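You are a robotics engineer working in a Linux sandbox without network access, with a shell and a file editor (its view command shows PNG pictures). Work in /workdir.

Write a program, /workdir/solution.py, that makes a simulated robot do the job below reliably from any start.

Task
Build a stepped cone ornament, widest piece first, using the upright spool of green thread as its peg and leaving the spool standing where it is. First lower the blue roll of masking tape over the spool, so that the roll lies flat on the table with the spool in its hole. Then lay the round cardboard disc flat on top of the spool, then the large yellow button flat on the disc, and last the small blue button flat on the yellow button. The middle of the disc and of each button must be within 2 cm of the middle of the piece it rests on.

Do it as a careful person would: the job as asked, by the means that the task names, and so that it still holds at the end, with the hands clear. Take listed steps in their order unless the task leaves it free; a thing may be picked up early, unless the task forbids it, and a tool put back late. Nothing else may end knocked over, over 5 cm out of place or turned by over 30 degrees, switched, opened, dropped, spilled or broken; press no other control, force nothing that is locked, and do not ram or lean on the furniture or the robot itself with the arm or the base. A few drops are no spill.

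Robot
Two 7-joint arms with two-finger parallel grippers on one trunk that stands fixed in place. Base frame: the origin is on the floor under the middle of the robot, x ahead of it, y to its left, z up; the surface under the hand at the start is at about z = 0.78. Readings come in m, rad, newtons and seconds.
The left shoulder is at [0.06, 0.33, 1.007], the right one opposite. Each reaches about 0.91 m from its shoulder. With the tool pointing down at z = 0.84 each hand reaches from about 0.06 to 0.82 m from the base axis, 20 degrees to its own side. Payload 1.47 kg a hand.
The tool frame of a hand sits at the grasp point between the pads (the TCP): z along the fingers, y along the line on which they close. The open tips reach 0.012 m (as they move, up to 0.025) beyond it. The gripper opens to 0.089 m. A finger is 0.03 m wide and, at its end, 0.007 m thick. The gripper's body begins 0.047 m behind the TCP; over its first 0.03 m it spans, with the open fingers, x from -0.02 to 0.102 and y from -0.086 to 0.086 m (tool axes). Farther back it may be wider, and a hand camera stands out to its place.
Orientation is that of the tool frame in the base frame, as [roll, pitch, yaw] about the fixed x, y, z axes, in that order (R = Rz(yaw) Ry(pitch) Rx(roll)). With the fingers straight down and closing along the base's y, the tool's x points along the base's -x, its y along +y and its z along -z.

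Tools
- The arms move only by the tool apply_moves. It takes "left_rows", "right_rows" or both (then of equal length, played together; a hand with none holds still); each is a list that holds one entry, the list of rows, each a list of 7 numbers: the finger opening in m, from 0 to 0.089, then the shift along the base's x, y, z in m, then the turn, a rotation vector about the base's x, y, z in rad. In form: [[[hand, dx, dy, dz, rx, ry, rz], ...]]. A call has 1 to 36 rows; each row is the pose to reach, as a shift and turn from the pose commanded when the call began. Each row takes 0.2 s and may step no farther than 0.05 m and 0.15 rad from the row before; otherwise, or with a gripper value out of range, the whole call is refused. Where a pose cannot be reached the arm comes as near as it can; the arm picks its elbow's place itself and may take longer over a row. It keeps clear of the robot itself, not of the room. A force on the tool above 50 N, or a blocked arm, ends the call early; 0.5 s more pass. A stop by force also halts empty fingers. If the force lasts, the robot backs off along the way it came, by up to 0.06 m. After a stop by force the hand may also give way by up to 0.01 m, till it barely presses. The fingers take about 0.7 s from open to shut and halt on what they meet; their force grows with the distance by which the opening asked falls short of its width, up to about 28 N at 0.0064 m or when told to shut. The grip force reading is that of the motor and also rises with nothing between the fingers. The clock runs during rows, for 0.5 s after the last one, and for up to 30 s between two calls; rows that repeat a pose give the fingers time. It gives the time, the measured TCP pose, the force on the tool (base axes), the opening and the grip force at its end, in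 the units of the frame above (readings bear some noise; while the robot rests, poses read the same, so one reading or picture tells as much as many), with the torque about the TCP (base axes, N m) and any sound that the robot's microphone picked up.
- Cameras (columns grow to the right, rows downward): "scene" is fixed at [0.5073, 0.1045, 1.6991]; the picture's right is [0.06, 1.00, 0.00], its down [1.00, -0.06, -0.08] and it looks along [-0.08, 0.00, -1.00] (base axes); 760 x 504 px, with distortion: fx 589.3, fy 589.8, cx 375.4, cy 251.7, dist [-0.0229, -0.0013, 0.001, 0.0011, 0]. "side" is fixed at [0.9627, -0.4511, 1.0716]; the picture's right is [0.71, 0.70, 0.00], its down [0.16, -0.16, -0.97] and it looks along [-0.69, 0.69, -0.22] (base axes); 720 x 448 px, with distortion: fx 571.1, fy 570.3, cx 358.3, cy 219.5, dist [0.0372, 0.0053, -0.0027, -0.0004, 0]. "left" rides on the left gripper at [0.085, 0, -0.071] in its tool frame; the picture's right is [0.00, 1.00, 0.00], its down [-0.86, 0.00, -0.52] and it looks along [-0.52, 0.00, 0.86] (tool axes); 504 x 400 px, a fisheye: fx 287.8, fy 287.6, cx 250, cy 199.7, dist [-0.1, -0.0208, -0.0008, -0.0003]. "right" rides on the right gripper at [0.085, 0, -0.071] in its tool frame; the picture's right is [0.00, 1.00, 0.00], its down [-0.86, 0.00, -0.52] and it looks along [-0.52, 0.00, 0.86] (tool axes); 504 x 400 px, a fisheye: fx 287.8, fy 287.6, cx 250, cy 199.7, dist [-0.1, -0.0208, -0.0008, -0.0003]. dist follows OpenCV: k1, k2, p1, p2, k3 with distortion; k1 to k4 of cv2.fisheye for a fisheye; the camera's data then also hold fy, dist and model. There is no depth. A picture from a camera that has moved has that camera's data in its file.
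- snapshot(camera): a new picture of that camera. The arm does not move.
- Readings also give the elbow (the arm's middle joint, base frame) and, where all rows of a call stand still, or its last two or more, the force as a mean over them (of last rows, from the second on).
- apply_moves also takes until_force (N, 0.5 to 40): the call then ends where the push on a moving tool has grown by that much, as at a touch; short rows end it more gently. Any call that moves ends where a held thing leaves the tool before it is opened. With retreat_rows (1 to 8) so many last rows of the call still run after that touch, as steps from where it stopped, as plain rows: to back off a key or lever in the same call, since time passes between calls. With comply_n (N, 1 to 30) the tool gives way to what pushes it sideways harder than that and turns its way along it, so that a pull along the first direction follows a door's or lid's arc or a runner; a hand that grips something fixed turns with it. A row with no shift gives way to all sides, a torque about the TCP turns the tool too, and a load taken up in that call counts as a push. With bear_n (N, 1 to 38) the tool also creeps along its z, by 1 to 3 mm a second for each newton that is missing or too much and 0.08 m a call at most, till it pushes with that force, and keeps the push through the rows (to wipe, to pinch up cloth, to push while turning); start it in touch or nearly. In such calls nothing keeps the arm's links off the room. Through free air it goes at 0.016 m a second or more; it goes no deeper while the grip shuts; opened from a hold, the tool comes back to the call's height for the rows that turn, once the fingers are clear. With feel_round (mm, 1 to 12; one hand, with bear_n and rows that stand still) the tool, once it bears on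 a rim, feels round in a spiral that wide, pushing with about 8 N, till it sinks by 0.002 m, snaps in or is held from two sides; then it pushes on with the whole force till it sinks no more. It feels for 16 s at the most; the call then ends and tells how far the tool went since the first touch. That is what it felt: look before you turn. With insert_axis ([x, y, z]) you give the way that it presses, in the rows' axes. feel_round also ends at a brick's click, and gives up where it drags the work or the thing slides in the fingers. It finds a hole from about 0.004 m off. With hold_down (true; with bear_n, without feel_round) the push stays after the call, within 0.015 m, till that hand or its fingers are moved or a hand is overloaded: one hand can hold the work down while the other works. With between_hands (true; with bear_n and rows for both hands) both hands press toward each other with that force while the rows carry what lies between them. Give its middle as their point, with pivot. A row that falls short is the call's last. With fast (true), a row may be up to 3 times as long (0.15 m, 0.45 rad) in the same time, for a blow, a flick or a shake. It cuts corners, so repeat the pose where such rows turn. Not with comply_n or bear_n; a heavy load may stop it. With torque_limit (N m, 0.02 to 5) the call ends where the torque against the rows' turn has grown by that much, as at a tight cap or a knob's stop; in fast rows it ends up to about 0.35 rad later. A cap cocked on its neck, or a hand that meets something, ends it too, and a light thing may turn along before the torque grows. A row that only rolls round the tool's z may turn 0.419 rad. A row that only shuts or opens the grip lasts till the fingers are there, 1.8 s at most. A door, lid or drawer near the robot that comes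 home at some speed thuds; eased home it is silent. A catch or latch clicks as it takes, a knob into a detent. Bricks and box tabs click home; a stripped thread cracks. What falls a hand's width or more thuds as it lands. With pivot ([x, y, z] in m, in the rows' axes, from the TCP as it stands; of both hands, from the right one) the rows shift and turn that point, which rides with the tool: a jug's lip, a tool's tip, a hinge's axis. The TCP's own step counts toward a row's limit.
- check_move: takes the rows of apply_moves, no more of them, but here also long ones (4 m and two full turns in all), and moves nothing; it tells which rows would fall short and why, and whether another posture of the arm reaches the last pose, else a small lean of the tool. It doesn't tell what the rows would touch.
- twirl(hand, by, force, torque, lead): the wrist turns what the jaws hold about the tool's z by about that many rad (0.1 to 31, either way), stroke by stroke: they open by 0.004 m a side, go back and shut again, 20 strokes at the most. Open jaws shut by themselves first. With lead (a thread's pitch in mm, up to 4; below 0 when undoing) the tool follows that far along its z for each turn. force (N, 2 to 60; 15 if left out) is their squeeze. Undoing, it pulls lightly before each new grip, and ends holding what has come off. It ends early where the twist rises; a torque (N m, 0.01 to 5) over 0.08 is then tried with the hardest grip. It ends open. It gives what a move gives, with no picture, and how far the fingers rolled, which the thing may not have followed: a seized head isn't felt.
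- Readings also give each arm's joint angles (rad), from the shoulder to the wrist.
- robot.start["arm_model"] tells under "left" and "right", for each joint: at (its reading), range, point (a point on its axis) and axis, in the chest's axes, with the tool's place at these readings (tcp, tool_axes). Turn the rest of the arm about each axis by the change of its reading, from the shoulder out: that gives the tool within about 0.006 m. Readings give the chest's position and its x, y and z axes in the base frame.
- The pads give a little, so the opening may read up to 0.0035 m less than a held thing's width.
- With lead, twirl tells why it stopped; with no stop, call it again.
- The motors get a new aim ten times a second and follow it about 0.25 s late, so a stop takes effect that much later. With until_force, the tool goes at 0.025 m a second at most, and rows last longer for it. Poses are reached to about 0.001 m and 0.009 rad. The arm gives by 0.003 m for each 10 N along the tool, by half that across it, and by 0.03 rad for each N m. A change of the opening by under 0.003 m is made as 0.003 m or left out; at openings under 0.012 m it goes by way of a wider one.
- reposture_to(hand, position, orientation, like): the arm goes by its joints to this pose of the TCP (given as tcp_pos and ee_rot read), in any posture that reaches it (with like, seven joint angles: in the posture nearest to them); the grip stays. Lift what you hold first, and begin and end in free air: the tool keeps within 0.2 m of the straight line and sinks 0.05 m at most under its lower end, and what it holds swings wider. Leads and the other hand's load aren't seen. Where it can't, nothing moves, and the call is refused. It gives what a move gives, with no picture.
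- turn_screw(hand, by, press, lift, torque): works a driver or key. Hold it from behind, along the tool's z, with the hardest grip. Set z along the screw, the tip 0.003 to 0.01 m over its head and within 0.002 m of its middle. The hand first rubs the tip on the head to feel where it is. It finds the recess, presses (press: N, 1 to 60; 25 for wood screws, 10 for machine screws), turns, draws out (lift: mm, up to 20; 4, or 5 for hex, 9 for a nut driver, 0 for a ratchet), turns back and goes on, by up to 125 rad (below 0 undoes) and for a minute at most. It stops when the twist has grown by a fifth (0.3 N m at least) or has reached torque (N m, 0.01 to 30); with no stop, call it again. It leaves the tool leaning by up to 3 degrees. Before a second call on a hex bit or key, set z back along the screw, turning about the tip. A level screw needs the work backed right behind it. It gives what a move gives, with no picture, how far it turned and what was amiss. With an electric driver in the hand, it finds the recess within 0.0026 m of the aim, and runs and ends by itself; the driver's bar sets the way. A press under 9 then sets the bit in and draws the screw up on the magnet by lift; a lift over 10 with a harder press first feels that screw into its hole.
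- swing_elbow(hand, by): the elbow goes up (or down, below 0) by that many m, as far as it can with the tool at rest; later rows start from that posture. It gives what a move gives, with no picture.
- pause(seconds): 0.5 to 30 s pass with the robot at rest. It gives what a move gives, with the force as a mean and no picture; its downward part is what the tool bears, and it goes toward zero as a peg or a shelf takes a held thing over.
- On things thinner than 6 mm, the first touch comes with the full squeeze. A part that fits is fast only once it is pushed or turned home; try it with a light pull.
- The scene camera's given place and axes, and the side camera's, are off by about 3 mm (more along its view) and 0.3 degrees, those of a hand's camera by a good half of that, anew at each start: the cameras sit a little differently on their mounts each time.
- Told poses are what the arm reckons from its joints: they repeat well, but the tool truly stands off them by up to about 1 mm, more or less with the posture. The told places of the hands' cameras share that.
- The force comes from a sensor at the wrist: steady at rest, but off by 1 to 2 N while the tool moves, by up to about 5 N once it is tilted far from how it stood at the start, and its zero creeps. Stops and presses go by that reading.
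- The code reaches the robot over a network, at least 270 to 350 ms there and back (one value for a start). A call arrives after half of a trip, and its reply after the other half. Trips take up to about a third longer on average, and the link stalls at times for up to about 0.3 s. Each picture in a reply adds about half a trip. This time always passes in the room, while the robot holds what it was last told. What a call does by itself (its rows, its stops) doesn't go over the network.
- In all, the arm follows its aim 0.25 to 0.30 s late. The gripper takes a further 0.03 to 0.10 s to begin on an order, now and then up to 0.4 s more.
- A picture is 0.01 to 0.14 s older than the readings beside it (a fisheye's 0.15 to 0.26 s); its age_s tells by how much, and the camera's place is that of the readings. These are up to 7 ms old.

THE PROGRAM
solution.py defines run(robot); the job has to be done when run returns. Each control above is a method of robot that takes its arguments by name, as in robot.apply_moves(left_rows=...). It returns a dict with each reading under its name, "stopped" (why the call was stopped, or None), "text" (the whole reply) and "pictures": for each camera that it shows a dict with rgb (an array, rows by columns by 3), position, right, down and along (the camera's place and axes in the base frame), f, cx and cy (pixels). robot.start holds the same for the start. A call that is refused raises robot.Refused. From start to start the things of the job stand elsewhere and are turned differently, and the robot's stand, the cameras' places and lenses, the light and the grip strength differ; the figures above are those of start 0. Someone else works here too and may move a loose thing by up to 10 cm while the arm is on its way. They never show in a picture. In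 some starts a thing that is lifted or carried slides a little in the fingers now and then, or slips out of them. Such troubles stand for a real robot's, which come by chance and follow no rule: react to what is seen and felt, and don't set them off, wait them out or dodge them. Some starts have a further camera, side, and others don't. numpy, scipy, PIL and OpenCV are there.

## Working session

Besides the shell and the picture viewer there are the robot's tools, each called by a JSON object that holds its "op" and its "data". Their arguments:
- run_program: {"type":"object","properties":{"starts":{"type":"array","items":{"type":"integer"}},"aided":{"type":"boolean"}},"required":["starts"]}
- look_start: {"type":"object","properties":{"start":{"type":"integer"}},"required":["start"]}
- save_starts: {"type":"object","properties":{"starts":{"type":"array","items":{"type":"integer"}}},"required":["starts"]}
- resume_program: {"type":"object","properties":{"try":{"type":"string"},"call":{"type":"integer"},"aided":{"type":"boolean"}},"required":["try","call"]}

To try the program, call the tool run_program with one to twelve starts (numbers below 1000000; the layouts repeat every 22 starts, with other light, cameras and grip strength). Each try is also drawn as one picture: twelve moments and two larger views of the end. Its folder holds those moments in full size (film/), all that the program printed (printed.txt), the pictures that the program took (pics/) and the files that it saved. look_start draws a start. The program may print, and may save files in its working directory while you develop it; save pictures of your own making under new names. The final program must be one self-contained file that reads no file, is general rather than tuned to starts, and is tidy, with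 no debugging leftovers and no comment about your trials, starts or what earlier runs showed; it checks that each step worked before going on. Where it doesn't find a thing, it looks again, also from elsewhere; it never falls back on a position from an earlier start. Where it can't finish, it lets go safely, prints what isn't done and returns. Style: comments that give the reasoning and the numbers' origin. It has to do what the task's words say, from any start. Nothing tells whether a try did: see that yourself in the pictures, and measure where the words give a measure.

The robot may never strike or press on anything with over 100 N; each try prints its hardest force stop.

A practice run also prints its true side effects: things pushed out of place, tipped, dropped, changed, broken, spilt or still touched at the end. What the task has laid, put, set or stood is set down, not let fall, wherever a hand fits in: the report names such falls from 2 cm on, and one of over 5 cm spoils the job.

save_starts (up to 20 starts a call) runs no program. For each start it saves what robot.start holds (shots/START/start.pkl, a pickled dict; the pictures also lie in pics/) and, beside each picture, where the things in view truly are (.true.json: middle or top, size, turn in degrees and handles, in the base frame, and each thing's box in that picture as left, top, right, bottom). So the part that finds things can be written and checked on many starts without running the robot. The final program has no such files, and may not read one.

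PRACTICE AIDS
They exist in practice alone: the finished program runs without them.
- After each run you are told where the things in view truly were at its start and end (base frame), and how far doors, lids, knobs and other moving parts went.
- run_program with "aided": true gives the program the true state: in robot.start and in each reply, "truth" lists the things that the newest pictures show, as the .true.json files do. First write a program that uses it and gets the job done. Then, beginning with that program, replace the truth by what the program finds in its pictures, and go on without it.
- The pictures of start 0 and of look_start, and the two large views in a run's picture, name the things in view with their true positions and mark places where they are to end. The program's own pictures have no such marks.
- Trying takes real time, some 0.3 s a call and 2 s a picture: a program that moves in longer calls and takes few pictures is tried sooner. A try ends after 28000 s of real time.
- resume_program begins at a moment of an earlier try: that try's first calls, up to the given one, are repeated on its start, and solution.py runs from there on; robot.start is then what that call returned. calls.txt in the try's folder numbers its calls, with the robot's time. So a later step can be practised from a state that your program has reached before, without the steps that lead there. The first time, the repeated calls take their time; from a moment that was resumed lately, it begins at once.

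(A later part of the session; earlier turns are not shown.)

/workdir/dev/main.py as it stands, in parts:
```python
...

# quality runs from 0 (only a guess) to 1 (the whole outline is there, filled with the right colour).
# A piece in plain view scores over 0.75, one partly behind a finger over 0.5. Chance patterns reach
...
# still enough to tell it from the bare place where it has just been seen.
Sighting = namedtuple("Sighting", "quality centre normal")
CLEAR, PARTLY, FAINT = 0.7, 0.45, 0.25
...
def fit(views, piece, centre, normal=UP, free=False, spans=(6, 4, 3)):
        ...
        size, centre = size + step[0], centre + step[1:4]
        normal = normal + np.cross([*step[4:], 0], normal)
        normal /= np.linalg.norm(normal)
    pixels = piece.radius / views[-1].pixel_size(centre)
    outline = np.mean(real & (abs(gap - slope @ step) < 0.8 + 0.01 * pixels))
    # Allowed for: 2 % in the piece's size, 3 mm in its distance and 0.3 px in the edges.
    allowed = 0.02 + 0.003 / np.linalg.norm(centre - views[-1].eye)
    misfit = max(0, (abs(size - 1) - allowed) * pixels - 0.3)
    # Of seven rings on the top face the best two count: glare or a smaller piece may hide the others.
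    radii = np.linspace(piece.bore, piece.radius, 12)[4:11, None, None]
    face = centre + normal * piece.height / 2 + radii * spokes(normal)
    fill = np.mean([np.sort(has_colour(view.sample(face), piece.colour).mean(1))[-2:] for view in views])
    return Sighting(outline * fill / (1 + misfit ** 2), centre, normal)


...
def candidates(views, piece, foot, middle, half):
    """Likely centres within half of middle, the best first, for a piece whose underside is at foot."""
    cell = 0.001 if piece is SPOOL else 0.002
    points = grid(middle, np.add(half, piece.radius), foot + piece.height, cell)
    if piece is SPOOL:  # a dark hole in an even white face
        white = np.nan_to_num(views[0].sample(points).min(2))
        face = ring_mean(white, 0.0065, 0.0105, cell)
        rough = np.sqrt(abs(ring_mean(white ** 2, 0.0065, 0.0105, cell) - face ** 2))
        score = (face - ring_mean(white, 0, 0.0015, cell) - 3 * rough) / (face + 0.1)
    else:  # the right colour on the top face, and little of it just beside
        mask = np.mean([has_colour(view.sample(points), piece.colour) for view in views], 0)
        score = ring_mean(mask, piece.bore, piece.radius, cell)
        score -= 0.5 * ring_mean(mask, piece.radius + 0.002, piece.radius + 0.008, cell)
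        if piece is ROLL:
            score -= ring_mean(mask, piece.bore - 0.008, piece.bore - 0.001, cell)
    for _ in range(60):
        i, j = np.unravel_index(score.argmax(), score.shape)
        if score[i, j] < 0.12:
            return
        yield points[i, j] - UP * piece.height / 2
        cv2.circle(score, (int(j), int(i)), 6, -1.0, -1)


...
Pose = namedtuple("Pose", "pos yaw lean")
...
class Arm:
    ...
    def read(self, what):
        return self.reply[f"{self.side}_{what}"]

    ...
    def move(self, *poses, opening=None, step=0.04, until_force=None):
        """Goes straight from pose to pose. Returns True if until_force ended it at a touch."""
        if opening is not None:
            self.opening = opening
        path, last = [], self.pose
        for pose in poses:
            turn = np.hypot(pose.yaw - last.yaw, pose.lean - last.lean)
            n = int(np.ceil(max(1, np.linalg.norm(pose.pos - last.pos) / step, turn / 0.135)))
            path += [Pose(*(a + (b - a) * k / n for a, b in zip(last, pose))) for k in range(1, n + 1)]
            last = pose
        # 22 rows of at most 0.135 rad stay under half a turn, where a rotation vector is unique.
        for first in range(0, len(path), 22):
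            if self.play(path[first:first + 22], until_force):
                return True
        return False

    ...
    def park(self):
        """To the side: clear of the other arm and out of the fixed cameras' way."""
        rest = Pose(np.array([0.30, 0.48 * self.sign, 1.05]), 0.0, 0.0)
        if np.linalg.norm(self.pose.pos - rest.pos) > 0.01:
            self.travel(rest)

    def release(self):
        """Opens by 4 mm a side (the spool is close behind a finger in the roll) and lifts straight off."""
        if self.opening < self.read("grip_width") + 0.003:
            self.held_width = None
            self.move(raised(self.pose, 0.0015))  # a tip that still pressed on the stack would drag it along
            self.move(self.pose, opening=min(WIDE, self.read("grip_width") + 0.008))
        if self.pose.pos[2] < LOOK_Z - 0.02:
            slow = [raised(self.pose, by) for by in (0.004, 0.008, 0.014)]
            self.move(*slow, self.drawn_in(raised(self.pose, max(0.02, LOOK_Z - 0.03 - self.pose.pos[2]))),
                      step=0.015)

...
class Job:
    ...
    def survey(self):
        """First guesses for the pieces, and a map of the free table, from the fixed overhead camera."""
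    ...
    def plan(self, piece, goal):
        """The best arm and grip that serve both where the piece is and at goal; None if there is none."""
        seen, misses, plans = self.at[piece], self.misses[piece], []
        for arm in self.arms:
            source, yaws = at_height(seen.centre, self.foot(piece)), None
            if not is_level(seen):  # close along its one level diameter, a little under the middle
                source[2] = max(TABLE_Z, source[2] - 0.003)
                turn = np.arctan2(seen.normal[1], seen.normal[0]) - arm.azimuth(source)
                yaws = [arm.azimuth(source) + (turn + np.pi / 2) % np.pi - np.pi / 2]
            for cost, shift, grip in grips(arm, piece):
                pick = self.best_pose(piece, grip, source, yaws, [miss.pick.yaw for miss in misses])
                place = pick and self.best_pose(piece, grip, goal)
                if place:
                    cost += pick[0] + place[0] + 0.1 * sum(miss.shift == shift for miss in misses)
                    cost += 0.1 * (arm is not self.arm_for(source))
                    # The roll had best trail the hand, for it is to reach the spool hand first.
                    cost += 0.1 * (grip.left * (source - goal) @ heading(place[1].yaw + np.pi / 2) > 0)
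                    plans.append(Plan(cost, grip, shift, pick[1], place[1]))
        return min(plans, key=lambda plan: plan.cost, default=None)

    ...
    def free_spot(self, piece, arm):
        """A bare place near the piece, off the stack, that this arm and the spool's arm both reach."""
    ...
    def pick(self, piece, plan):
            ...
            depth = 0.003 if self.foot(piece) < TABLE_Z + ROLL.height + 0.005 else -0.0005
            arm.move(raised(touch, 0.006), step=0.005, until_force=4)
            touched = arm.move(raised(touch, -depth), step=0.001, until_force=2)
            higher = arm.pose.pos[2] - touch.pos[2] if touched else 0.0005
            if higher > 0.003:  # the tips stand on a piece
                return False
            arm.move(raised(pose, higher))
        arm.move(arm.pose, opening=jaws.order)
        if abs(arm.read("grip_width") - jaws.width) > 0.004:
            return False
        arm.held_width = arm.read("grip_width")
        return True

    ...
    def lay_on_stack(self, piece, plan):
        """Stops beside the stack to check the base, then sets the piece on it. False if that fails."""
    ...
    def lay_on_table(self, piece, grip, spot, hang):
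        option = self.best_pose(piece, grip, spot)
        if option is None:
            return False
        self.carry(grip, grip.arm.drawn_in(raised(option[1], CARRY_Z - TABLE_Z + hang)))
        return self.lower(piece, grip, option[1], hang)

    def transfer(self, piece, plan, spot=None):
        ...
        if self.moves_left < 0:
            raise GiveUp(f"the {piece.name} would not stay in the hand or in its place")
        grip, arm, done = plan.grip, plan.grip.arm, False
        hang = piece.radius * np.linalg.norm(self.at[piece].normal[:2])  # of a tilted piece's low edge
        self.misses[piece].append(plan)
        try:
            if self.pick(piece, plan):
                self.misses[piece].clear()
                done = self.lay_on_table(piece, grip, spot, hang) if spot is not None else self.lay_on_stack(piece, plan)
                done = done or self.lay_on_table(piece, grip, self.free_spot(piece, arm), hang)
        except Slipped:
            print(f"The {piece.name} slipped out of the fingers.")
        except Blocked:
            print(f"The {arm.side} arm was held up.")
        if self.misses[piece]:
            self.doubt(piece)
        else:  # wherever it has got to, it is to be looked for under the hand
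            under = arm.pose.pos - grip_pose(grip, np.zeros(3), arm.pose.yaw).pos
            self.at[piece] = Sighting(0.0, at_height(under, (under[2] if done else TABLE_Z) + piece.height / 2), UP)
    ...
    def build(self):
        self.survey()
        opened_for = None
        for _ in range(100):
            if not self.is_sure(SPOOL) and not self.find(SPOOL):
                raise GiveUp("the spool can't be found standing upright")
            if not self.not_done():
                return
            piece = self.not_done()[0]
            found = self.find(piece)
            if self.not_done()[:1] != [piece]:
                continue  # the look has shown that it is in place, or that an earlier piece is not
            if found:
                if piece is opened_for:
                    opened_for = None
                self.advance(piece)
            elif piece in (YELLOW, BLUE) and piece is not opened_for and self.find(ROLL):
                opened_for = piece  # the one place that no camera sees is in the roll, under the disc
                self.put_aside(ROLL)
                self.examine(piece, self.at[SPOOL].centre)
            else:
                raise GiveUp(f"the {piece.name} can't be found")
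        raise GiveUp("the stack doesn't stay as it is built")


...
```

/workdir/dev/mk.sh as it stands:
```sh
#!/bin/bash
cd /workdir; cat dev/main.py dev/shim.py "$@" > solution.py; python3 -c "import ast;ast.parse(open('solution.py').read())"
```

View /workdir/runs/023_start125/film.png

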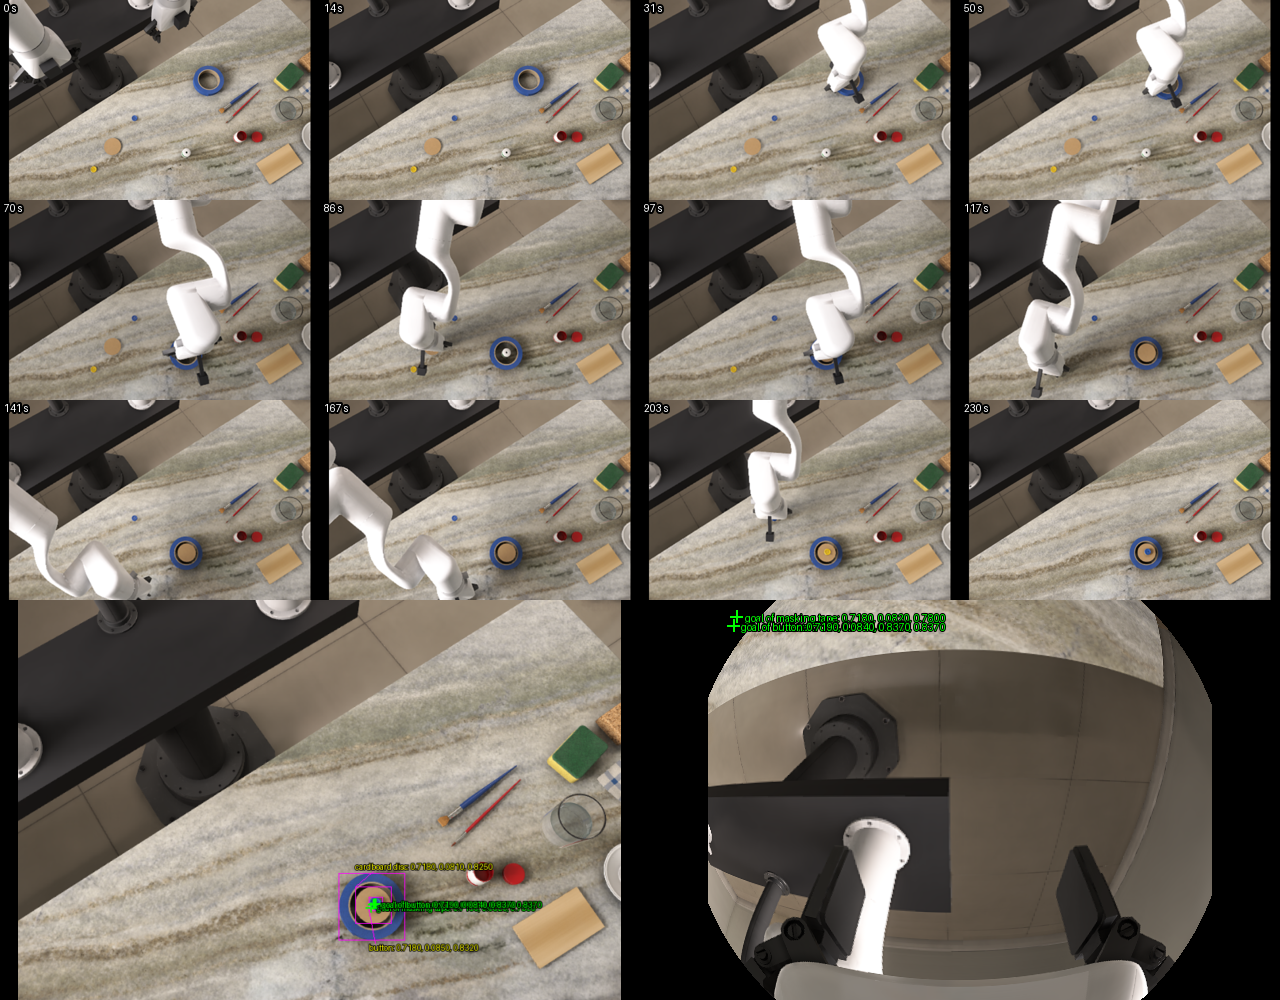

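```bash
cd /workdir && sed -n '/#67 /,/#100 /p' runs/023_start125/trace.txt | cut -c1-200 | sed 's/ t0//g; s/ (0\...s)//; s/0\.\([0-9][0-9][0-9][0-9]\)/\1/g'
```

```text
    #67 121.2 left n14 -> [6625 0318 8731] y-0.36 l0.26 o0.014 | [6245 -0847 8729] w0.014 F[-0.1, -0.2, -0.1] stopped in row 10 (left hand): the held thing left the tool; the commanded   
    #68 122.2 left n1 -> [6245 -0847 8744] y-0.57 l0.26 o0.014 | [6248 -0845 8745] w0.014 F[0.1, 0.2, -0.1]   
    #69 123.4 left n1 -> [6245 -0847 8744] y-0.57 l0.26 o0.022 | [6246 -0845 8746] w0221 F[0.1, 0.0, 0.0]   
    #70 125.0 left n4 -> [6245 -0847 8944] y-0.57 l0.26 o0.022 | [6248 -0847 8948] w0221 F[0.5, -0.1, 0.2]   
  transfer yellow button False 
    #71 126.5 left n4 -> [6214 -0827 9100] y-0.63 l0.05 o0.089 | [6215 -0827 9094] w0888 F[0.5, 0.0, 0.1]   
    #72 picture left
  note spoo q0.90 [7178 0811 8015]; roll q0.88 [7174 0826 7925]; card q0.88 [7182 0815 8250]; yell q0.75 [7492 -1211 7820]; blue q1.00 [5097 0045 7820] (0.
  examine yellow button True q0.75 [7492 -1211 7820] cal [8, 0]
  plan yellow button cost 1.75 right lean 0.31 shift 0.007 left 0.0 turns -0.00 0.00
  hindrance None
    #73 131.7 left n19 -> [3000 4800 1.0500] y0.00 l0.00 o0.089 | [2994 4801 1.0499] w0888 F[0.5, -0.1, -0.2]   
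    #74 137.1 right n17 -> [7487 -1212 8734] y0.29 l0.31 o0.032 | [7496 -1214 8743] w0319 F[0.1, 0.4, 0.5]   
    #75 140.6 right n10 -> [7487 -1212 8244] y0.29 l0.31 o0.032 | [7492 -1211 8243] w0319 F[-0.1, 0.5, 0.6]   
    #76 picture right
  recheck yellow button True q1.00 [7463 -1248 7820]
    #77 142.0 right n1 -> [7458 -1249 8244] y0.29 l0.31 o0.032 | [7460 -1244 8246] w0319 F[0.0, 0.3, 0.5]   
    #78 143.4 right n3 -> [7458 -1249 8140] y0.29 l0.31 o0.032 | [7455 -1253 8139] w0319 F[0.2, 0.1, 0.5]   
    #79 146.0 right n10 -> [7458 -1249 8050] y0.29 l0.31 o0.032 | [7457 -1250 8081] w0319 F[0.0, 0.2, 1.1] stopped in row 9 (right hand): the force on the tool changed by as much as   
    #80 147.0 right n1 -> [7458 -1249 8085] y0.29 l0.31 o0.032 | [7458 -1250 8081] w0319 F[-0.1, 0.2, 0.6]   
    #81 148.2 right n1 -> [7458 -1249 8085] y0.29 l0.31 o0.014 | [7467 -1251 8111] w0.014 F[0.1, 0.1, 3.6]   
  pick yellow button False
    #82 149.2 right n1 -> [7458 -1249 8100] y0.29 l0.31 o0.014 | [7462 -1248 8111] w0.014 F[0.6, -0.3, 2.5]   
    #83 150.4 right n1 -> [7458 -1249 8100] y0.29 l0.31 o0.022 | [7461 -1250 8104] w0221 F[-0.1, 0.2, 1.8]   
    #84 152.6 right n7 -> [7458 -1249 8800] y0.29 l0.31 o0.022 | [7457 -1240 8802] w0221 F[0.2, 0.3, 0.5]   
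  transfer yellow button False 
    #85 154.2 right n4 -> [7463 -1248 9100] y0.29 l0.10 o0.089 | [7465 -1245 9105] w0888 F[0.2, 0.2, -0.1]   
    #86 picture right
  note spoo q0.90 [7178 0811 8015]; roll q0.88 [7174 0826 7925]; card q0.88 [7182 0815 8250]; yell q1.00 [7517 -1267 7820]; blue q1.00 [5097 0045 7820] (0.
  examine yellow button True q1.00 [7517 -1267 7820] cal [8, 1]
  plan yellow button cost 1.93 right lean 0.37 shift 0.010 left 0.0 turns -0.52 0.00
  hindrance None
    #87 158.1 right n7 -> [7526 -1269 8737] y-0.24 l0.37 o0.032 | [7529 -1270 8748] w0319 F[0.1, 0.4, 0.6]   
    #88 161.6 right n10 -> [7526 -1269 8247] y-0.24 l0.37 o0.032 | [7534 -1267 8248] w0319 F[0.1, 0.2, 0.5]   
    #89 picture right
  recheck yellow button True q1.00 [7512 -1264 7820]
    #90 163.1 right n1 -> [7521 -1267 8247] y-0.24 l0.37 o0.032 | [7525 -1258 8251] w0319 F[0.0, 0.2, 0.5]   
    #91 164.4 right n3 -> [7521 -1267 8143] y-0.24 l0.37 o0.032 | [7518 -1267 8142] w0319 F[0.0, 0.3, 0.8]   
    #92 167.2 right n10 -> [7521 -1267 8053] y-0.24 l0.37 o0.032 | [7521 -1263 8086] w0319 F[0.0, 0.1, 1.1] stopped in row 10 (right hand): the force on the tool changed by as much as  
    #93 168.2 right n1 -> [7521 -1267 8090] y-0.24 l0.37 o0.032 | [7522 -1262 8086] w0319 F[0.0, 0.3, 0.8]   
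    #94 170.1 right n1 -> [7521 -1267 8090] y-0.24 l0.37 o0.014 | [7520 -1261 8091] w0213 F[0.0, 0.3, 0.9]   
  pick yellow button True
    #95 173.1 right n11 -> [7217 0057 8737] y0.56 l0.37 o0.014 | [7228 0042 8741] w0213 F[0.2, -0.4, 0.9]   
    #96 picture right
  recheck cardboard disc True q0.92 [7168 0838 8250]
    #97 175.2 right n4 -> [7177 0843 8637] y0.56 l0.37 o0.014 | [7173 0838 8633] w0213 F[-0.1, 0.3, 0.5]   
    #98 178.4 right n13 -> [7177 0843 8517] y0.56 l0.37 o0.014 | [7182 0846 8559] w0213 F[-0.1, 0.1, 1.2] stopped in row 12 (right hand): the force on the tool changed by as much as  
  lower yellow button True rest 0002
    #99 179.4 right n1 -> [7177 0843 8574] y0.56 l0.37 o0.014 | [7182 0848 8577] w0213 F[-0.2, 0.2, 0.7]   
    #100 180.6 right n1 -> [7177 0843 8574] y0.56 l0.37 o0.029 | [7182 0847 8576] w0291 F[0.0, 0.3, 0.6]   
```

```bash
cd /workdir && python3 - <<'E'
import glob,re,numpy as np
for d in sorted(glob.glob('runs/0*')):
    try: L=open(d+'/trace.txt').read().split('\n')
    except: continue
    for i,l in enumerate(L):
        if 'held thing left' in l:
            p=[float(x) for x in re.findall(r'\| \[([^\]]+)\]',l)[0].split()]
            t=next((x for x in L[i:i+12] if x.startswith('  transfer')),'')
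            nm=t.split()[1] if t else '?'
            e=next((x for x in L[i:i+120] if x.startswith('  examine '+nm) and ' True' in x),None)
            q=[float(x) for x in re.findall(r'\[([^\]]+)\]',e)[0].split()] if e else [np.nan]*3
            print(d[5:],nm,'z %.0f'%(1000*(p[2]-0.805)),'d',(1000*(np.array(q[:2])-p[:2])).round(), 'dist %.0f'%(1000*np.hypot(q[0]-p[0],q[1]-p[1])), 'at',q)
E
```

```text
009_start6 blue z 65 d [-20.  15.] dist 24 at [0.5224, -0.0305, 0.782]
009_start6 blue z 65 d [-28.  26.] dist 38 at [0.5895, -0.0616, 0.782]
009_start6 blue z 24 d [-2. -1.] dist 2 at [0.5873, -0.061, 0.782]
009_start6 blue z 8 d [1. 1.] dist 1 at [0.5906, -0.0594, 0.782]
009_start6 blue z 66 d [-7. 17.] dist 18 at [0.5925, -0.0523, 0.782]
009_start6 blue z 65 d [ 22. -42.] dist 48 at [0.6118, -0.0922, 0.782]
009_start6 blue z 65 d [52. -9.] dist 53 at [0.6317, -0.079, 0.782]
010_start13 cardboard z 61 d [-37. -19.] dist 41 at [0.5618, -0.013, 0.782]
010_start13 cardboard z 61 d [-43. -23.] dist 49 at [0.58, -0.0047, 0.782]
010_start6 blue z 65 d [-13.   6.] dist 15 at [0.53, -0.0437, 0.782]
011_start28 cardboard z 61 d [-41. -39.] dist 57 at [0.4939, -0.2007, 0.782]
013_start26 blue z 60 d [-55. -36.] dist 66 at [0.4701, 0.0214, 0.782]
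013_start26 blue z 64 d [  4. -36.] dist 36 at [0.4755, 0.0166, 0.782]
014_start26 yellow z 65 d [ -6. -58.] dist 58 at [0.5483, -0.0775, 0.782]
014_start4 roll z 72 d [16. 34.] dist 37 at [0.5373, 0.1584, 0.7925]
014_start4 cardboard z 60 d [ -1. -26.] dist 26 at [0.4502, -0.1069, 0.782]
014_start4 cardboard z 61 d [ -7. -54.] dist 54 at [0.4544, -0.0648, 0.782]
014_start4 yellow z 25 d [-14.  -0.] dist 14 at [0.5399, -0.0535, 0.782]
014_start4 cardboard z 61 d [-18. -14.] dist 23 at [0.6303, 0.135, 0.782]
014_start4 cardboard z 61 d [-0. -3.] dist 3 at [0.5426, 0.1628, 0.782]
014_start4 cardboard z 61 d [-1. -1.] dist 1 at [0.5413, 0.1624, 0.782]
015_start2 roll z 72 d [-12.  56.] dist 57 at [0.5361, 0.2051, 0.7925]
015_start2 yellow z 64 d [ 151. -326.] dist 359 at [0.8062, -0.3303, 0.782]
015_start26 cardboard z 47 d [ 4. 90.] dist 90 at [0.5498, 0.1585, 0.782]
015_start26 yellow z 58 d [-5. 25.] dist 25 at [0.5235, 0.0808, 0.782]
016_start1 roll z 70 d [-50.  59.] dist 77 at [0.4991, 0.323, 0.7925]
016_start6 blue z 65 d [-20.   6.] dist 21 at [0.5285, -0.046, 0.782]
016_start6 blue z 65 d [-22.  13.] dist 25 at [0.5232, -0.0408, 0.782]
016_start8 cardboard z 50 d [  6. -43.] dist 44 at [0.5533, -0.0335, 0.7976]
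016_start8 cardboard z 60 d [2. 1.] dist 2 at [0.5838, -0.0983, 0.782]
016_start8 yellow z 65 d [ -7. -46.] dist 47 at [0.531, -0.1357, 0.782]
017_start10 roll z 24 d [19. 32.] dist 37 at [0.5915, -0.0855, 0.7925]
017_start14 blue z 65 d [ -5. -19.] dist 19 at [0.6743, 0.1722, 0.782]
018_start15 yellow z 68 d [-21. -55.] dist 59 at [0.5909, -0.1842, 0.782]
018_start15 yellow z 67 d [-17. -52.] dist 55 at [0.6186, -0.1077, 0.782]
018_start15 blue z 66 d [-36. -15.] dist 39 at [0.621, 0.0235, 0.782]
019_start1 yellow z 65 d [10.  6.] dist 12 at [0.5586, -0.256, 0.782]
019_start1 yellow z 68 d [  78. -107.] dist 132 at [0.6635, -0.2986, 0.782]
019_start1 yellow z 21 d [11.  4.] dist 12 at [0.5305, -0.1606, 0.782]
019_start1 yellow z 67 d [-30. -42.] dist 52 at [0.5586, -0.1158, 0.782]
019_start6 roll z 71 d [ -9. -42.] dist 43 at [0.5421, 0.2262, 0.7925]
019_start6 blue z 60 d [-9. 16.] dist 18 at [0.6568, -0.1191, 0.782]
023_start121 roll z 71 d [-51.  68.] dist 85 at [0.5424, 0.1961, 0.7925]
023_start121 cardboard z 61 d [-26. -43.] dist 50 at [0.4707, -0.1338, 0.782]
023_start125 roll z 72 d [-17.  57.] dist 59 at [0.5573, 0.298, 0.7925]
023_start125 yellow z 68 d [125. -36.] dist 130 at [0.7492, -0.1211, 0.782]
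023_start127 cardboard z 49 d [ 1. -1.] dist 1 at [0.4372, -0.1216, 0.782]
```

```bash
cd /workdir && python3 - <<'E'
s=open('dev/main.py').read()
def rep(a,b):
    global s
    assert s.count(a)==1,a
    s=s.replace(a,b)
old=s[s.index("# quality runs from 0"):s.index("Sighting = namedtuple")]
rep(old,'''# quality is the share of the outline that shows, times the share of the face that has the right
# colour; 0 marks a mere guess. CLEAR is more than a chance pattern gives. PARTLY, about half, suits a
# piece that is half hidden or far off. FAINT allows for glare, and serves only to tell a piece from
# the bare place where it has just been seen.
''')
rep('''                done = self.lay_on_table(piece, grip, spot, hang) if spot is not None else self.lay_on_stack(piece, plan)
                done = done or self.lay_on_table(piece, grip, self.free_spot(piece, arm), hang)
''','''                done = self.lay_on_stack(piece, plan) if spot is None else self.lay_on_table(piece, grip, spot, hang)
                done = done or self.lay_on_table(piece, grip, self.free_spot(piece, arm), hang)
''')
rep('''        """The best arm and grip that serve both where the piece is and at goal; None if there is none."""
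''','''        """The best arm and grip that serve both where the piece is and at goal; None if there is none.

        The costs only rank the choices: room for the fingers counts most, then an upright hand, then
        a straight wrist and a way that has not just failed.
        """
''')
rep('''    # Of seven rings on the top face the best two count''','''    # Of seven rings on the top face the best two count''')
rep('''    for _ in range(60):
        i, j = np.unravel_index(score.argmax(), score.shape)
        if score[i, j] < 0.12:
''','''    for _ in range(60):
        i, j = np.unravel_index(score.argmax(), score.shape)
        if score[i, j] < 0.12:  # a low bar, since fit does the real sifting
''')
rep('''        if abs(arm.read("grip_width") - jaws.width) > 0.004:
''','''        if abs(arm.read("grip_width") - jaws.width) > 0.004:  # more than the pads' give of 3.5 mm
''')
rep('''        rest = Pose(np.array([0.30, 0.48 * self.sign, 1.05]), 0.0, 0.0)''','''        rest = Pose(np.array([0.30, 0.48 * self.sign, 1.05]), 0.0, 0.0)''')
rep('''        self.survey()
        opened_for = None
        for _ in range(100):
''','''        self.survey()
        opened_for = None
        for _ in range(100):  # moves_left ends it sooner, unless looks alone go round in a circle
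''')
rep('''        """Goes straight from pose to pose. Returns True if until_force ended it at a touch."""
''','''        """Goes straight from pose to pose. Returns True if until_force ended it at a touch.

        step is the length of a row, which takes 0.2 s; the robot allows 0.05 m and 0.15 rad.
        """
''')
rep('''        """Opens by 4 mm a side (the spool is close behind a finger in the roll) and lifts straight off."""
        if self.opening < self.read("grip_width") + 0.003:
''','''        """Opens by 4 mm a side (the spool is close behind a finger in the roll) and lifts straight off."""
        if self.opening < self.read("grip_width") + 0.003:  # the fingers are where they were last sent, or held wider
''') if False else None
open('dev/main.py','w').write(s)
E
awk '{ if (length($0)>m) m=length($0) } END {print m}' dev/main.py; awk 'length($0)>114 {print FNR": "length($0)}' dev/main.py; python3 -m pyflakes dev/main.py 2>&1 | head; sed -n '/def release/,/def calibrate/p' dev/main.py; wc -l dev/main.py
```

```text
117
886: 117
896: 116
python3.13: No module named pyflakes
    def release(self):
        """Opens by 4 mm a side (the spool is close behind a finger in the roll) and lifts straight off."""
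        if self.opening < self.read("grip_width") + 0.003:
            self.held_width = None
            self.move(raised(self.pose, 0.0015))  # a tip that still pressed on the stack would drag it along
            self.move(self.pose, opening=min(WIDE, self.read("grip_width") + 0.008))
        if self.pose.pos[2] < LOOK_Z - 0.02:
            slow = [raised(self.pose, by) for by in (0.004, 0.008, 0.014)]
            self.move(*slow, self.drawn_in(raised(self.pose, max(0.02, LOOK_Z - 0.03 - self.pose.pos[2]))),
                      step=0.015)

    def let_go_safely(self):
        """Lowers whatever is held until it rests, then releases it."""
        if self.held_width:
            with suppress(Slipped, Blocked):
                self.move(raised(self.pose, TABLE_Z - self.pose.pos[2]), step=0.002, until_force=3)
        self.release()

    def calibrate(self, view):
972 dev/main.py
```

```bash
cd /workdir && cp dev/main.py solution.py && python -c "import ast;ast.parse(open('solution.py').read())" && wc -l solution.py && grep -n "open(\|trace\|truth\|pickle\|imwrite\|save" solution.py; sed -n 1,330p solution.py
```

```text
972 solution.py
"""Builds the stepped cone: the roll round the spool, then the disc and the two buttons on top.

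The program keeps a record of where each piece was last seen and always does the next thing that
this record calls for. A piece counts as placed only once it has been seen in its place, so one
that slips, or that someone moves, is simply looked for and fetched again.

Lengths are in m and angles in rad, in the base frame unless said otherwise.
"""
from collections import namedtuple
from contextlib import suppress
from itertools import islice

import cv2
import numpy as np
from scipy.spatial.transform import Rotation

UP = np.array([0.0, 0.0, 1.0])
TABLE_Z = 0.78  # as the task gives it; the fingertips feel for the exact height before each pinch

# The pieces' measured sizes. bore is the radius where the colour of the top face begins (the roll's
# card core, the spool's hole); wall is the upright part of the rim (a button's rim is rounded).
Piece = namedtuple("Piece", "name colour radius bore height wall")
SPOOL = Piece("spool", "white", 0.014, 0.003, 0.043, 0.043)
ROLL = Piece("roll of tape", "blue", 0.056, 0.0415, 0.025, 0.025)
DISC = Piece("cardboard disc", "tan", 0.030, 0.0, 0.004, 0.004)
YELLOW = Piece("yellow button", "yellow", 0.0104, 0.0, 0.004, 0.0015)
BLUE = Piece("blue button", "blue", 0.0104, 0.0, 0.004, 0.0015)
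PIECES = (SPOOL, ROLL, DISC, YELLOW, BLUE)
BASE = {ROLL: SPOOL, DISC: SPOOL, YELLOW: DISC, BLUE: YELLOW}  # in the task's order
ROLL_HOLE = 0.038

CARRY_Z = TABLE_Z + 0.065  # a carried piece's underside: 14 mm over the yellow button on the stack
LOOK_Z = TABLE_Z + 0.13    # the TCP when looking or travelling: the camera then covers about 0.3 m
# What the two arms can reach, roughly: middle and half sides.
AREA_MIDDLE, AREA_HALF = np.array([0.52, 0.0, TABLE_Z]), (0.36, 0.54)


class GiveUp(Exception):
    """The job can't be finished."""


class Slipped(Exception):
    """The held piece has left the fingers."""


class Blocked(Exception):
    """An arm was stopped, or fell short, where it should have moved freely."""


def apart(a, b):
    """Distance as seen from above."""
    return np.linalg.norm((a - b)[..., :2], axis=-1)


def heading(yaw):
    return np.array([np.cos(yaw), np.sin(yaw), 0.0])


def at_height(point, z):
    return np.array([point[0], point[1], z])


# ------------------------------------------------------------------------------------------ seeing

# quality is the share of the outline that shows, times the share of the face that has the right
# colour; 0 marks a mere guess. CLEAR is more than a chance pattern gives. PARTLY, about half, suits a
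# piece that is half hidden or far off. FAINT allows for glare, and serves only to tell a piece from
# the bare place where it has just been seen.
Sighting = namedtuple("Sighting", "quality centre normal")
CLEAR, PARTLY, FAINT = 0.7, 0.45, 0.25
NOTHING = Sighting(0.0, AREA_MIDDLE, UP)


def best_of(found):
    return max(found, key=lambda seen: seen.quality, default=NOTHING)


def is_level(seen):
    return seen.normal[2] > np.cos(0.12)  # a few times the noise of a measured tilt


def grid(middle, half, z, cell):
    """A level raster of points. Sampled in a picture, it gives a plan view at that height."""
    xs, ys = (m + cell * np.arange(-round(h / cell), round(h / cell) + 1)
              for m, h in zip(middle, np.broadcast_to(half, 2)))
    return np.stack(np.meshgrid(xs, ys, [z], indexing="ij"), -1)[:, :, 0]


class View:
    """A picture with its camera. Colours are given relative to the table's, which cancels the cast
    of the light and of the camera."""

    def __init__(self, picture, table_colour=None):
        self.lens = picture
        self.eye = np.array(picture["position"], float)
        self.axes = np.array([picture[key] for key in ("right", "down", "along")], float)
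        # The blur quiets the grain, and the small lift keeps colour ratios finite in black parts.
        self.image = cv2.GaussianBlur(picture["rgb"].astype(np.float32), (0, 0), 0.8) + 4
        if table_colour is None:
            # Most of what lies just ahead of the robot is bare table; the dark fingers are left out.
            samples = self.sample(grid((0.6, 0.0), (0.2, 0.3), TABLE_Z, 0.006)).reshape(-1, 3)
            samples = samples[samples[:, 1] > 80]
            table_colour = np.median(samples if len(samples) > 200 else self.image.reshape(-1, 3), 0)
        self.table_colour = table_colour
        # Cutting all channels where the first one saturates keeps overexposed white from turning blue.
        self.image = np.minimum(self.image / table_colour, 255 / table_colour.max())

    def pixel_size(self, point):
        return np.linalg.norm(point - self.eye) / self.lens["f"]

    def sample(self, points):
        """The colours at a 2-D array of points in the room (OpenCV's lens models); NaN if out of view."""
        x, y, z = np.moveaxis((points - self.eye) @ self.axes.T, -1, 0)
        k, off_axis = self.lens["dist"], np.hypot(x, y) + 1e-9
        angle = np.arctan2(off_axis, z)
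        if self.lens["model"] == "fisheye":
            scale = angle * np.polyval([*k[::-1], 1], angle ** 2) / off_axis
            a, b = x * scale, y * scale
        else:
            x, y = x / z, y / z
            r2 = x * x + y * y
            scale = 1 + r2 * (k[0] + r2 * (k[1] + r2 * k[4]))
            a = x * scale + 2 * k[2] * x * y + k[3] * (r2 + 2 * x * x)
            b = y * scale + 2 * k[3] * x * y + k[2] * (r2 + 2 * y * y)
        # Beyond 1.15 rad the fisheye's picture is black and the lens models fold back on themselves.
        column = np.where(angle < 1.15, self.lens["cx"] + self.lens["f"] * a, -9)
        row = self.lens["cy"] + self.lens["fy"] * b
        return cv2.remap(self.image, column.astype(np.float32), row.astype(np.float32),
                         cv2.INTER_LINEAR, borderValue=(np.nan,) * 3)


def has_colour(samples, colour):
    """Tests u = log(red/green) and v = log(blue/green), which shade hardly changes.

    Measured (u, v): blue (-0.37, 0.58), yellow (0.1, -1.1), card (0.17, -0.25), thread (-0.55, -0.5),
    the table's veins up to (0.06, -0.21). The limits lie near the table's side, as glare bleaches.
    """
    red, green, blue = np.moveaxis(np.log(samples), -1, 0)
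    u, v = red - green, blue - green
    if colour == "blue":
        return (v - u > 0.28) & (v > 0.14) & (u < 0.03)
    if colour == "yellow":
        return (v < np.where(green > 0.1, -0.25, -0.42)) & (u > 0.25 * v) & (u < -0.3 * v)
    if colour == "tan":
        return (u + 0.25 * v > 0.055) & (u < 0.5) & (v < -0.08) & (v > -0.7)
    if colour == "green":
        return (u < -0.18) & (v < -0.1)
    # White or grey, and not darker than deep shade: the spool's top and the bare table.
    return (u > -0.14) & (u + 0.25 * v < 0.07) & (abs(v) < 0.3) & (green > -1.2)


def spokes(normal):
    """60 directions round a rim that lies square to normal."""
    first = np.cross(normal, [1.0, 0.0, 0.0])
    first /= np.linalg.norm(first)
    angle = np.linspace(0, 2 * np.pi, 60, endpoint=False)[:, None]
    return np.cos(angle) * first + np.sin(angle) * np.cross(normal, first)


def leverage(view, points, outward, normal):
    """For edge points in a plane: how far each seems to move outward in it, per m that it truly moves."""
    ray = points - view.eye
    return outward - np.outer(np.sum(outward * ray, 1) / (ray @ normal), normal)


def edge_gaps(view, piece, centre, normal, size, span):
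    """Looks for the strongest edge within span pixels of the expected outline, spoke by spoke.

    Returns the gaps in pixels, how they depend on (size, x, y, z, two tilts), and which are real.
    """
    outward = spokes(normal)
    top = centre + normal * piece.wall / 2
    radius = np.full(len(outward), piece.radius)
    # Where the wall faces the camera the outline is the lower rim. The spool's white top stands out
    # against its own thread, so its upper rim is used all round.
    lower = (outward @ (view.eye - top) > piece.radius) & (piece is not SPOOL)
    if piece is ROLL:  # where the tape meets the core there is a second circle
        radius = np.r_[radius, np.full(len(outward), piece.bore)]
        lower = np.r_[lower, np.zeros(len(outward), bool)]
        outward = np.vstack([outward, outward])
    rim = top + size * radius[:, None] * outward - np.outer(lower, normal * piece.wall)
    pixel = view.pixel_size(top)
    steps = np.arange(-span - 1, span + 1.1, 0.5)
    line = view.sample(rim[:, None] + pixel * steps[:, None] * outward[:, None])
    # Colour differences weigh more than brightness, so that a rim beats its own shadow.
    line = line @ np.array([[4, -4, 0], [0, -2.5, 2.5], [0, 0.7, 0]]).T / line.mean((1, 2), keepdims=True)
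    change = np.nan_to_num(np.linalg.norm(line[:, 4:] - line[:, :-4], axis=2))
    # An edge is a peak of the change that stands above the grain.
    peak = change[:, 1:-1] * (change[:, 1:-1] >= np.maximum(np.maximum(change[:, :-2], change[:, 2:]), 0.15))
    pull = leverage(view, rim, outward, normal)
    slope = np.column_stack([radius, pull, np.cross(rim - centre, pull)[:, :2]]) / pixel
    return steps[3 + peak.argmax(1)], slope, peak.any(1)


def fit(views, piece, centre, normal=UP, free=False, spans=(6, 4, 3)):
    """Pulls the piece's outline onto the edges in the pictures and rates the result.

    Height and tilt stay as given unless free, which takes two views. The size may vary: a size that
    comes out wrong tells that the piece is nearer or farther than assumed.
    """
    count, size = 6 if free else 3, 1.0
    stiffness = np.array([1e3, 1e4, 1e4, 1e4, 10, 10])[:count]  # 1 / (3 %, 1 cm, 0.3 rad) squared
    for span in spans:
        gap, slope, real = map(np.concatenate, zip(*(edge_gaps(view, piece, centre, normal, size, span)
                                                     for view in views)))
        step, a = np.zeros(6), slope[:, :count]
        for tolerance in (span, span / 2, 1.5, 1.5, 1.5):  # edges of other things lose their weight
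            weight = real / (1 + ((gap - slope @ step) / tolerance) ** 2) ** 2
            wanted = a.T @ (gap * weight)
            wanted[0] += stiffness[0] * (1 - size)
            step[:count] = np.linalg.solve(a.T @ (a * weight[:, None]) + np.diag(stiffness), wanted)
        size, centre = size + step[0], centre + step[1:4]
        normal = normal + np.cross([*step[4:], 0], normal)
        normal /= np.linalg.norm(normal)
    pixels = piece.radius / views[-1].pixel_size(centre)
    outline = np.mean(real & (abs(gap - slope @ step) < 0.8 + 0.01 * pixels))
    # Allowed for: 2 % in the piece's size, 3 mm in its distance and 0.3 px in the edges.
    allowed = 0.02 + 0.003 / np.linalg.norm(centre - views[-1].eye)
    misfit = max(0, (abs(size - 1) - allowed) * pixels - 0.3)
    # Of seven rings on the top face the best two count: glare or a smaller piece may hide the others.
    radii = np.linspace(piece.bore, piece.radius, 12)[4:11, None, None]
    face = centre + normal * piece.height / 2 + radii * spokes(normal)
    fill = np.mean([np.sort(has_colour(view.sample(face), piece.colour).mean(1))[-2:] for view in views])
    return Sighting(outline * fill / (1 + misfit ** 2), centre, normal)


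def ring_mean(plan, inner, outer, cell):
    """The mean of a plan view over a ring around each of its points."""
    n = int(np.ceil(outer / cell))
    radius = cell * np.hypot(*np.mgrid[-n:n + 1, -n:n + 1])
    ring = ((radius >= inner) & (radius <= outer)).astype(np.float32)
    return cv2.filter2D(plan.astype(np.float32), -1, ring / ring.sum(), borderType=cv2.BORDER_REPLICATE)


def candidates(views, piece, foot, middle, half):
    """Likely centres within half of middle, the best first, for a piece whose underside is at foot."""
    cell = 0.001 if piece is SPOOL else 0.002
    points = grid(middle, np.add(half, piece.radius), foot + piece.height, cell)
    if piece is SPOOL:  # a dark hole in an even white face
        white = np.nan_to_num(views[0].sample(points).min(2))
        face = ring_mean(white, 0.0065, 0.0105, cell)
        rough = np.sqrt(abs(ring_mean(white ** 2, 0.0065, 0.0105, cell) - face ** 2))
        score = (face - ring_mean(white, 0, 0.0015, cell) - 3 * rough) / (face + 0.1)
    else:  # the right colour on the top face, and little of it just beside
        mask = np.mean([has_colour(view.sample(points), piece.colour) for view in views], 0)
        score = ring_mean(mask, piece.bore, piece.radius, cell)
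        score -= 0.5 * ring_mean(mask, piece.radius + 0.002, piece.radius + 0.008, cell)
        if piece is ROLL:
            score -= ring_mean(mask, piece.bore - 0.008, piece.bore - 0.001, cell)
    for _ in range(60):
        i, j = np.unravel_index(score.argmax(), score.shape)
        if score[i, j] < 0.12:  # a low bar, since fit does the real sifting
            return
        yield points[i, j] - UP * piece.height / 2
        cv2.circle(score, (int(j), int(i)), 6, -1.0, -1)


def spool_sighting(view, centre):
    """Rates a supposed spool. Its white rim may fade into the table, so the thread counts for more."""
    seen = fit([view], SPOOL, centre, spans=(3,))  # a wider search would stray to the spool's foot
    ray = view.eye - centre
    toward = heading(np.arctan2(ray[1], ray[0]))
    # Halfway up, the side is hidden by neither the top nor the roll: green across, but not beside.
    across = np.array([[-0.006, -0.003, 0.003, 0.006], [-0.023, -0.02, 0.02, 0.023]])[..., None]
    green = has_colour(view.sample(centre + 0.011 * toward + across * np.cross(UP, toward)), "green").mean(1)
    # The quarter of the rim that has thread behind it always shows.
    quality = green[0] * (1 - green[1]) * np.interp(seen.quality, [0, 0.25, 1], [0, 0.8, 1])
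    if ray @ toward < 0.36 * ray[2]:  # within 20 degrees of its axis the top may hide the thread
        quality = max(quality, seen.quality)
    return seen._replace(quality=quality)


def level_sightings(view, piece, foot, middle, half):
    """Where the piece may be lying level with its underside at foot."""
    centres = candidates([view], piece, foot, middle, half)
    if piece is SPOOL:  # any dark speck on white is a candidate, so all of them are tried
        return [spool_sighting(view, centre) for centre in centres]
    return [fit([view], piece, centre) for centre in islice(centres, 6)]


def leaning_sighting(views, piece, middle):
    """The piece at any height and tilt, from several views: for one that has come down askew."""
    tilts = [UP] + [0.82 * UP + 0.57 * heading(a) for a in np.arange(6) * np.pi / 3]  # 35 degrees
    found = []
    for foot in TABLE_Z + np.arange(0, 0.05, 0.01):
        for centre in islice(candidates(views, piece, foot, middle, 0.08), 2):
            found += [fit(views, piece, centre, tilt, free=True, spans=(10, 6, 4, 3)) for tilt in tilts]
    return best_of(found)


# ------------------------------------------------------------------------------------------ moving

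# yaw is where the hand's camera side faces, unwrapped; lean tips the fingers from the vertical that
# way, which extends the reach and keeps both fingertips at one height.
Pose = namedtuple("Pose", "pos yaw lean")
WIDE = 0.089
PAD = 0.015  # half a finger's width


def tool_axes(yaw, lean):
    return Rotation.from_euler("xyz", [np.pi, -lean, yaw])


def raised(pose, by):
    return pose._replace(pos=pose.pos + by * UP)


def tip_reach(opening):
    """How far the tips stand beyond the TCP: an arc through the task's 12 mm (open) and 25 mm."""
    return np.sqrt(0.055 ** 2 - ((opening - 0.017) / 2) ** 2) - 0.0297


def tip_drop(opening, lean):
    """How far the tips' lowest corner is under the TCP."""
    return tip_reach(opening) * np.cos(lean) + PAD * np.sin(lean)


class Arm:
    """Turns absolute poses into rows, which count from the pose last commanded."""

    def __init__(self, robot, side):
        self.robot, self.side, self.reply = robot, side, robot.start
        self.sign = 1 if side == "left" else -1
        self.shoulder = np.array([0.06, 0.33 * self.sign, 1.007])
        self.opening = WIDE
        self.held_width = None
        self.mount_errors = []
        self.sync()

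    def read(self, what):
```

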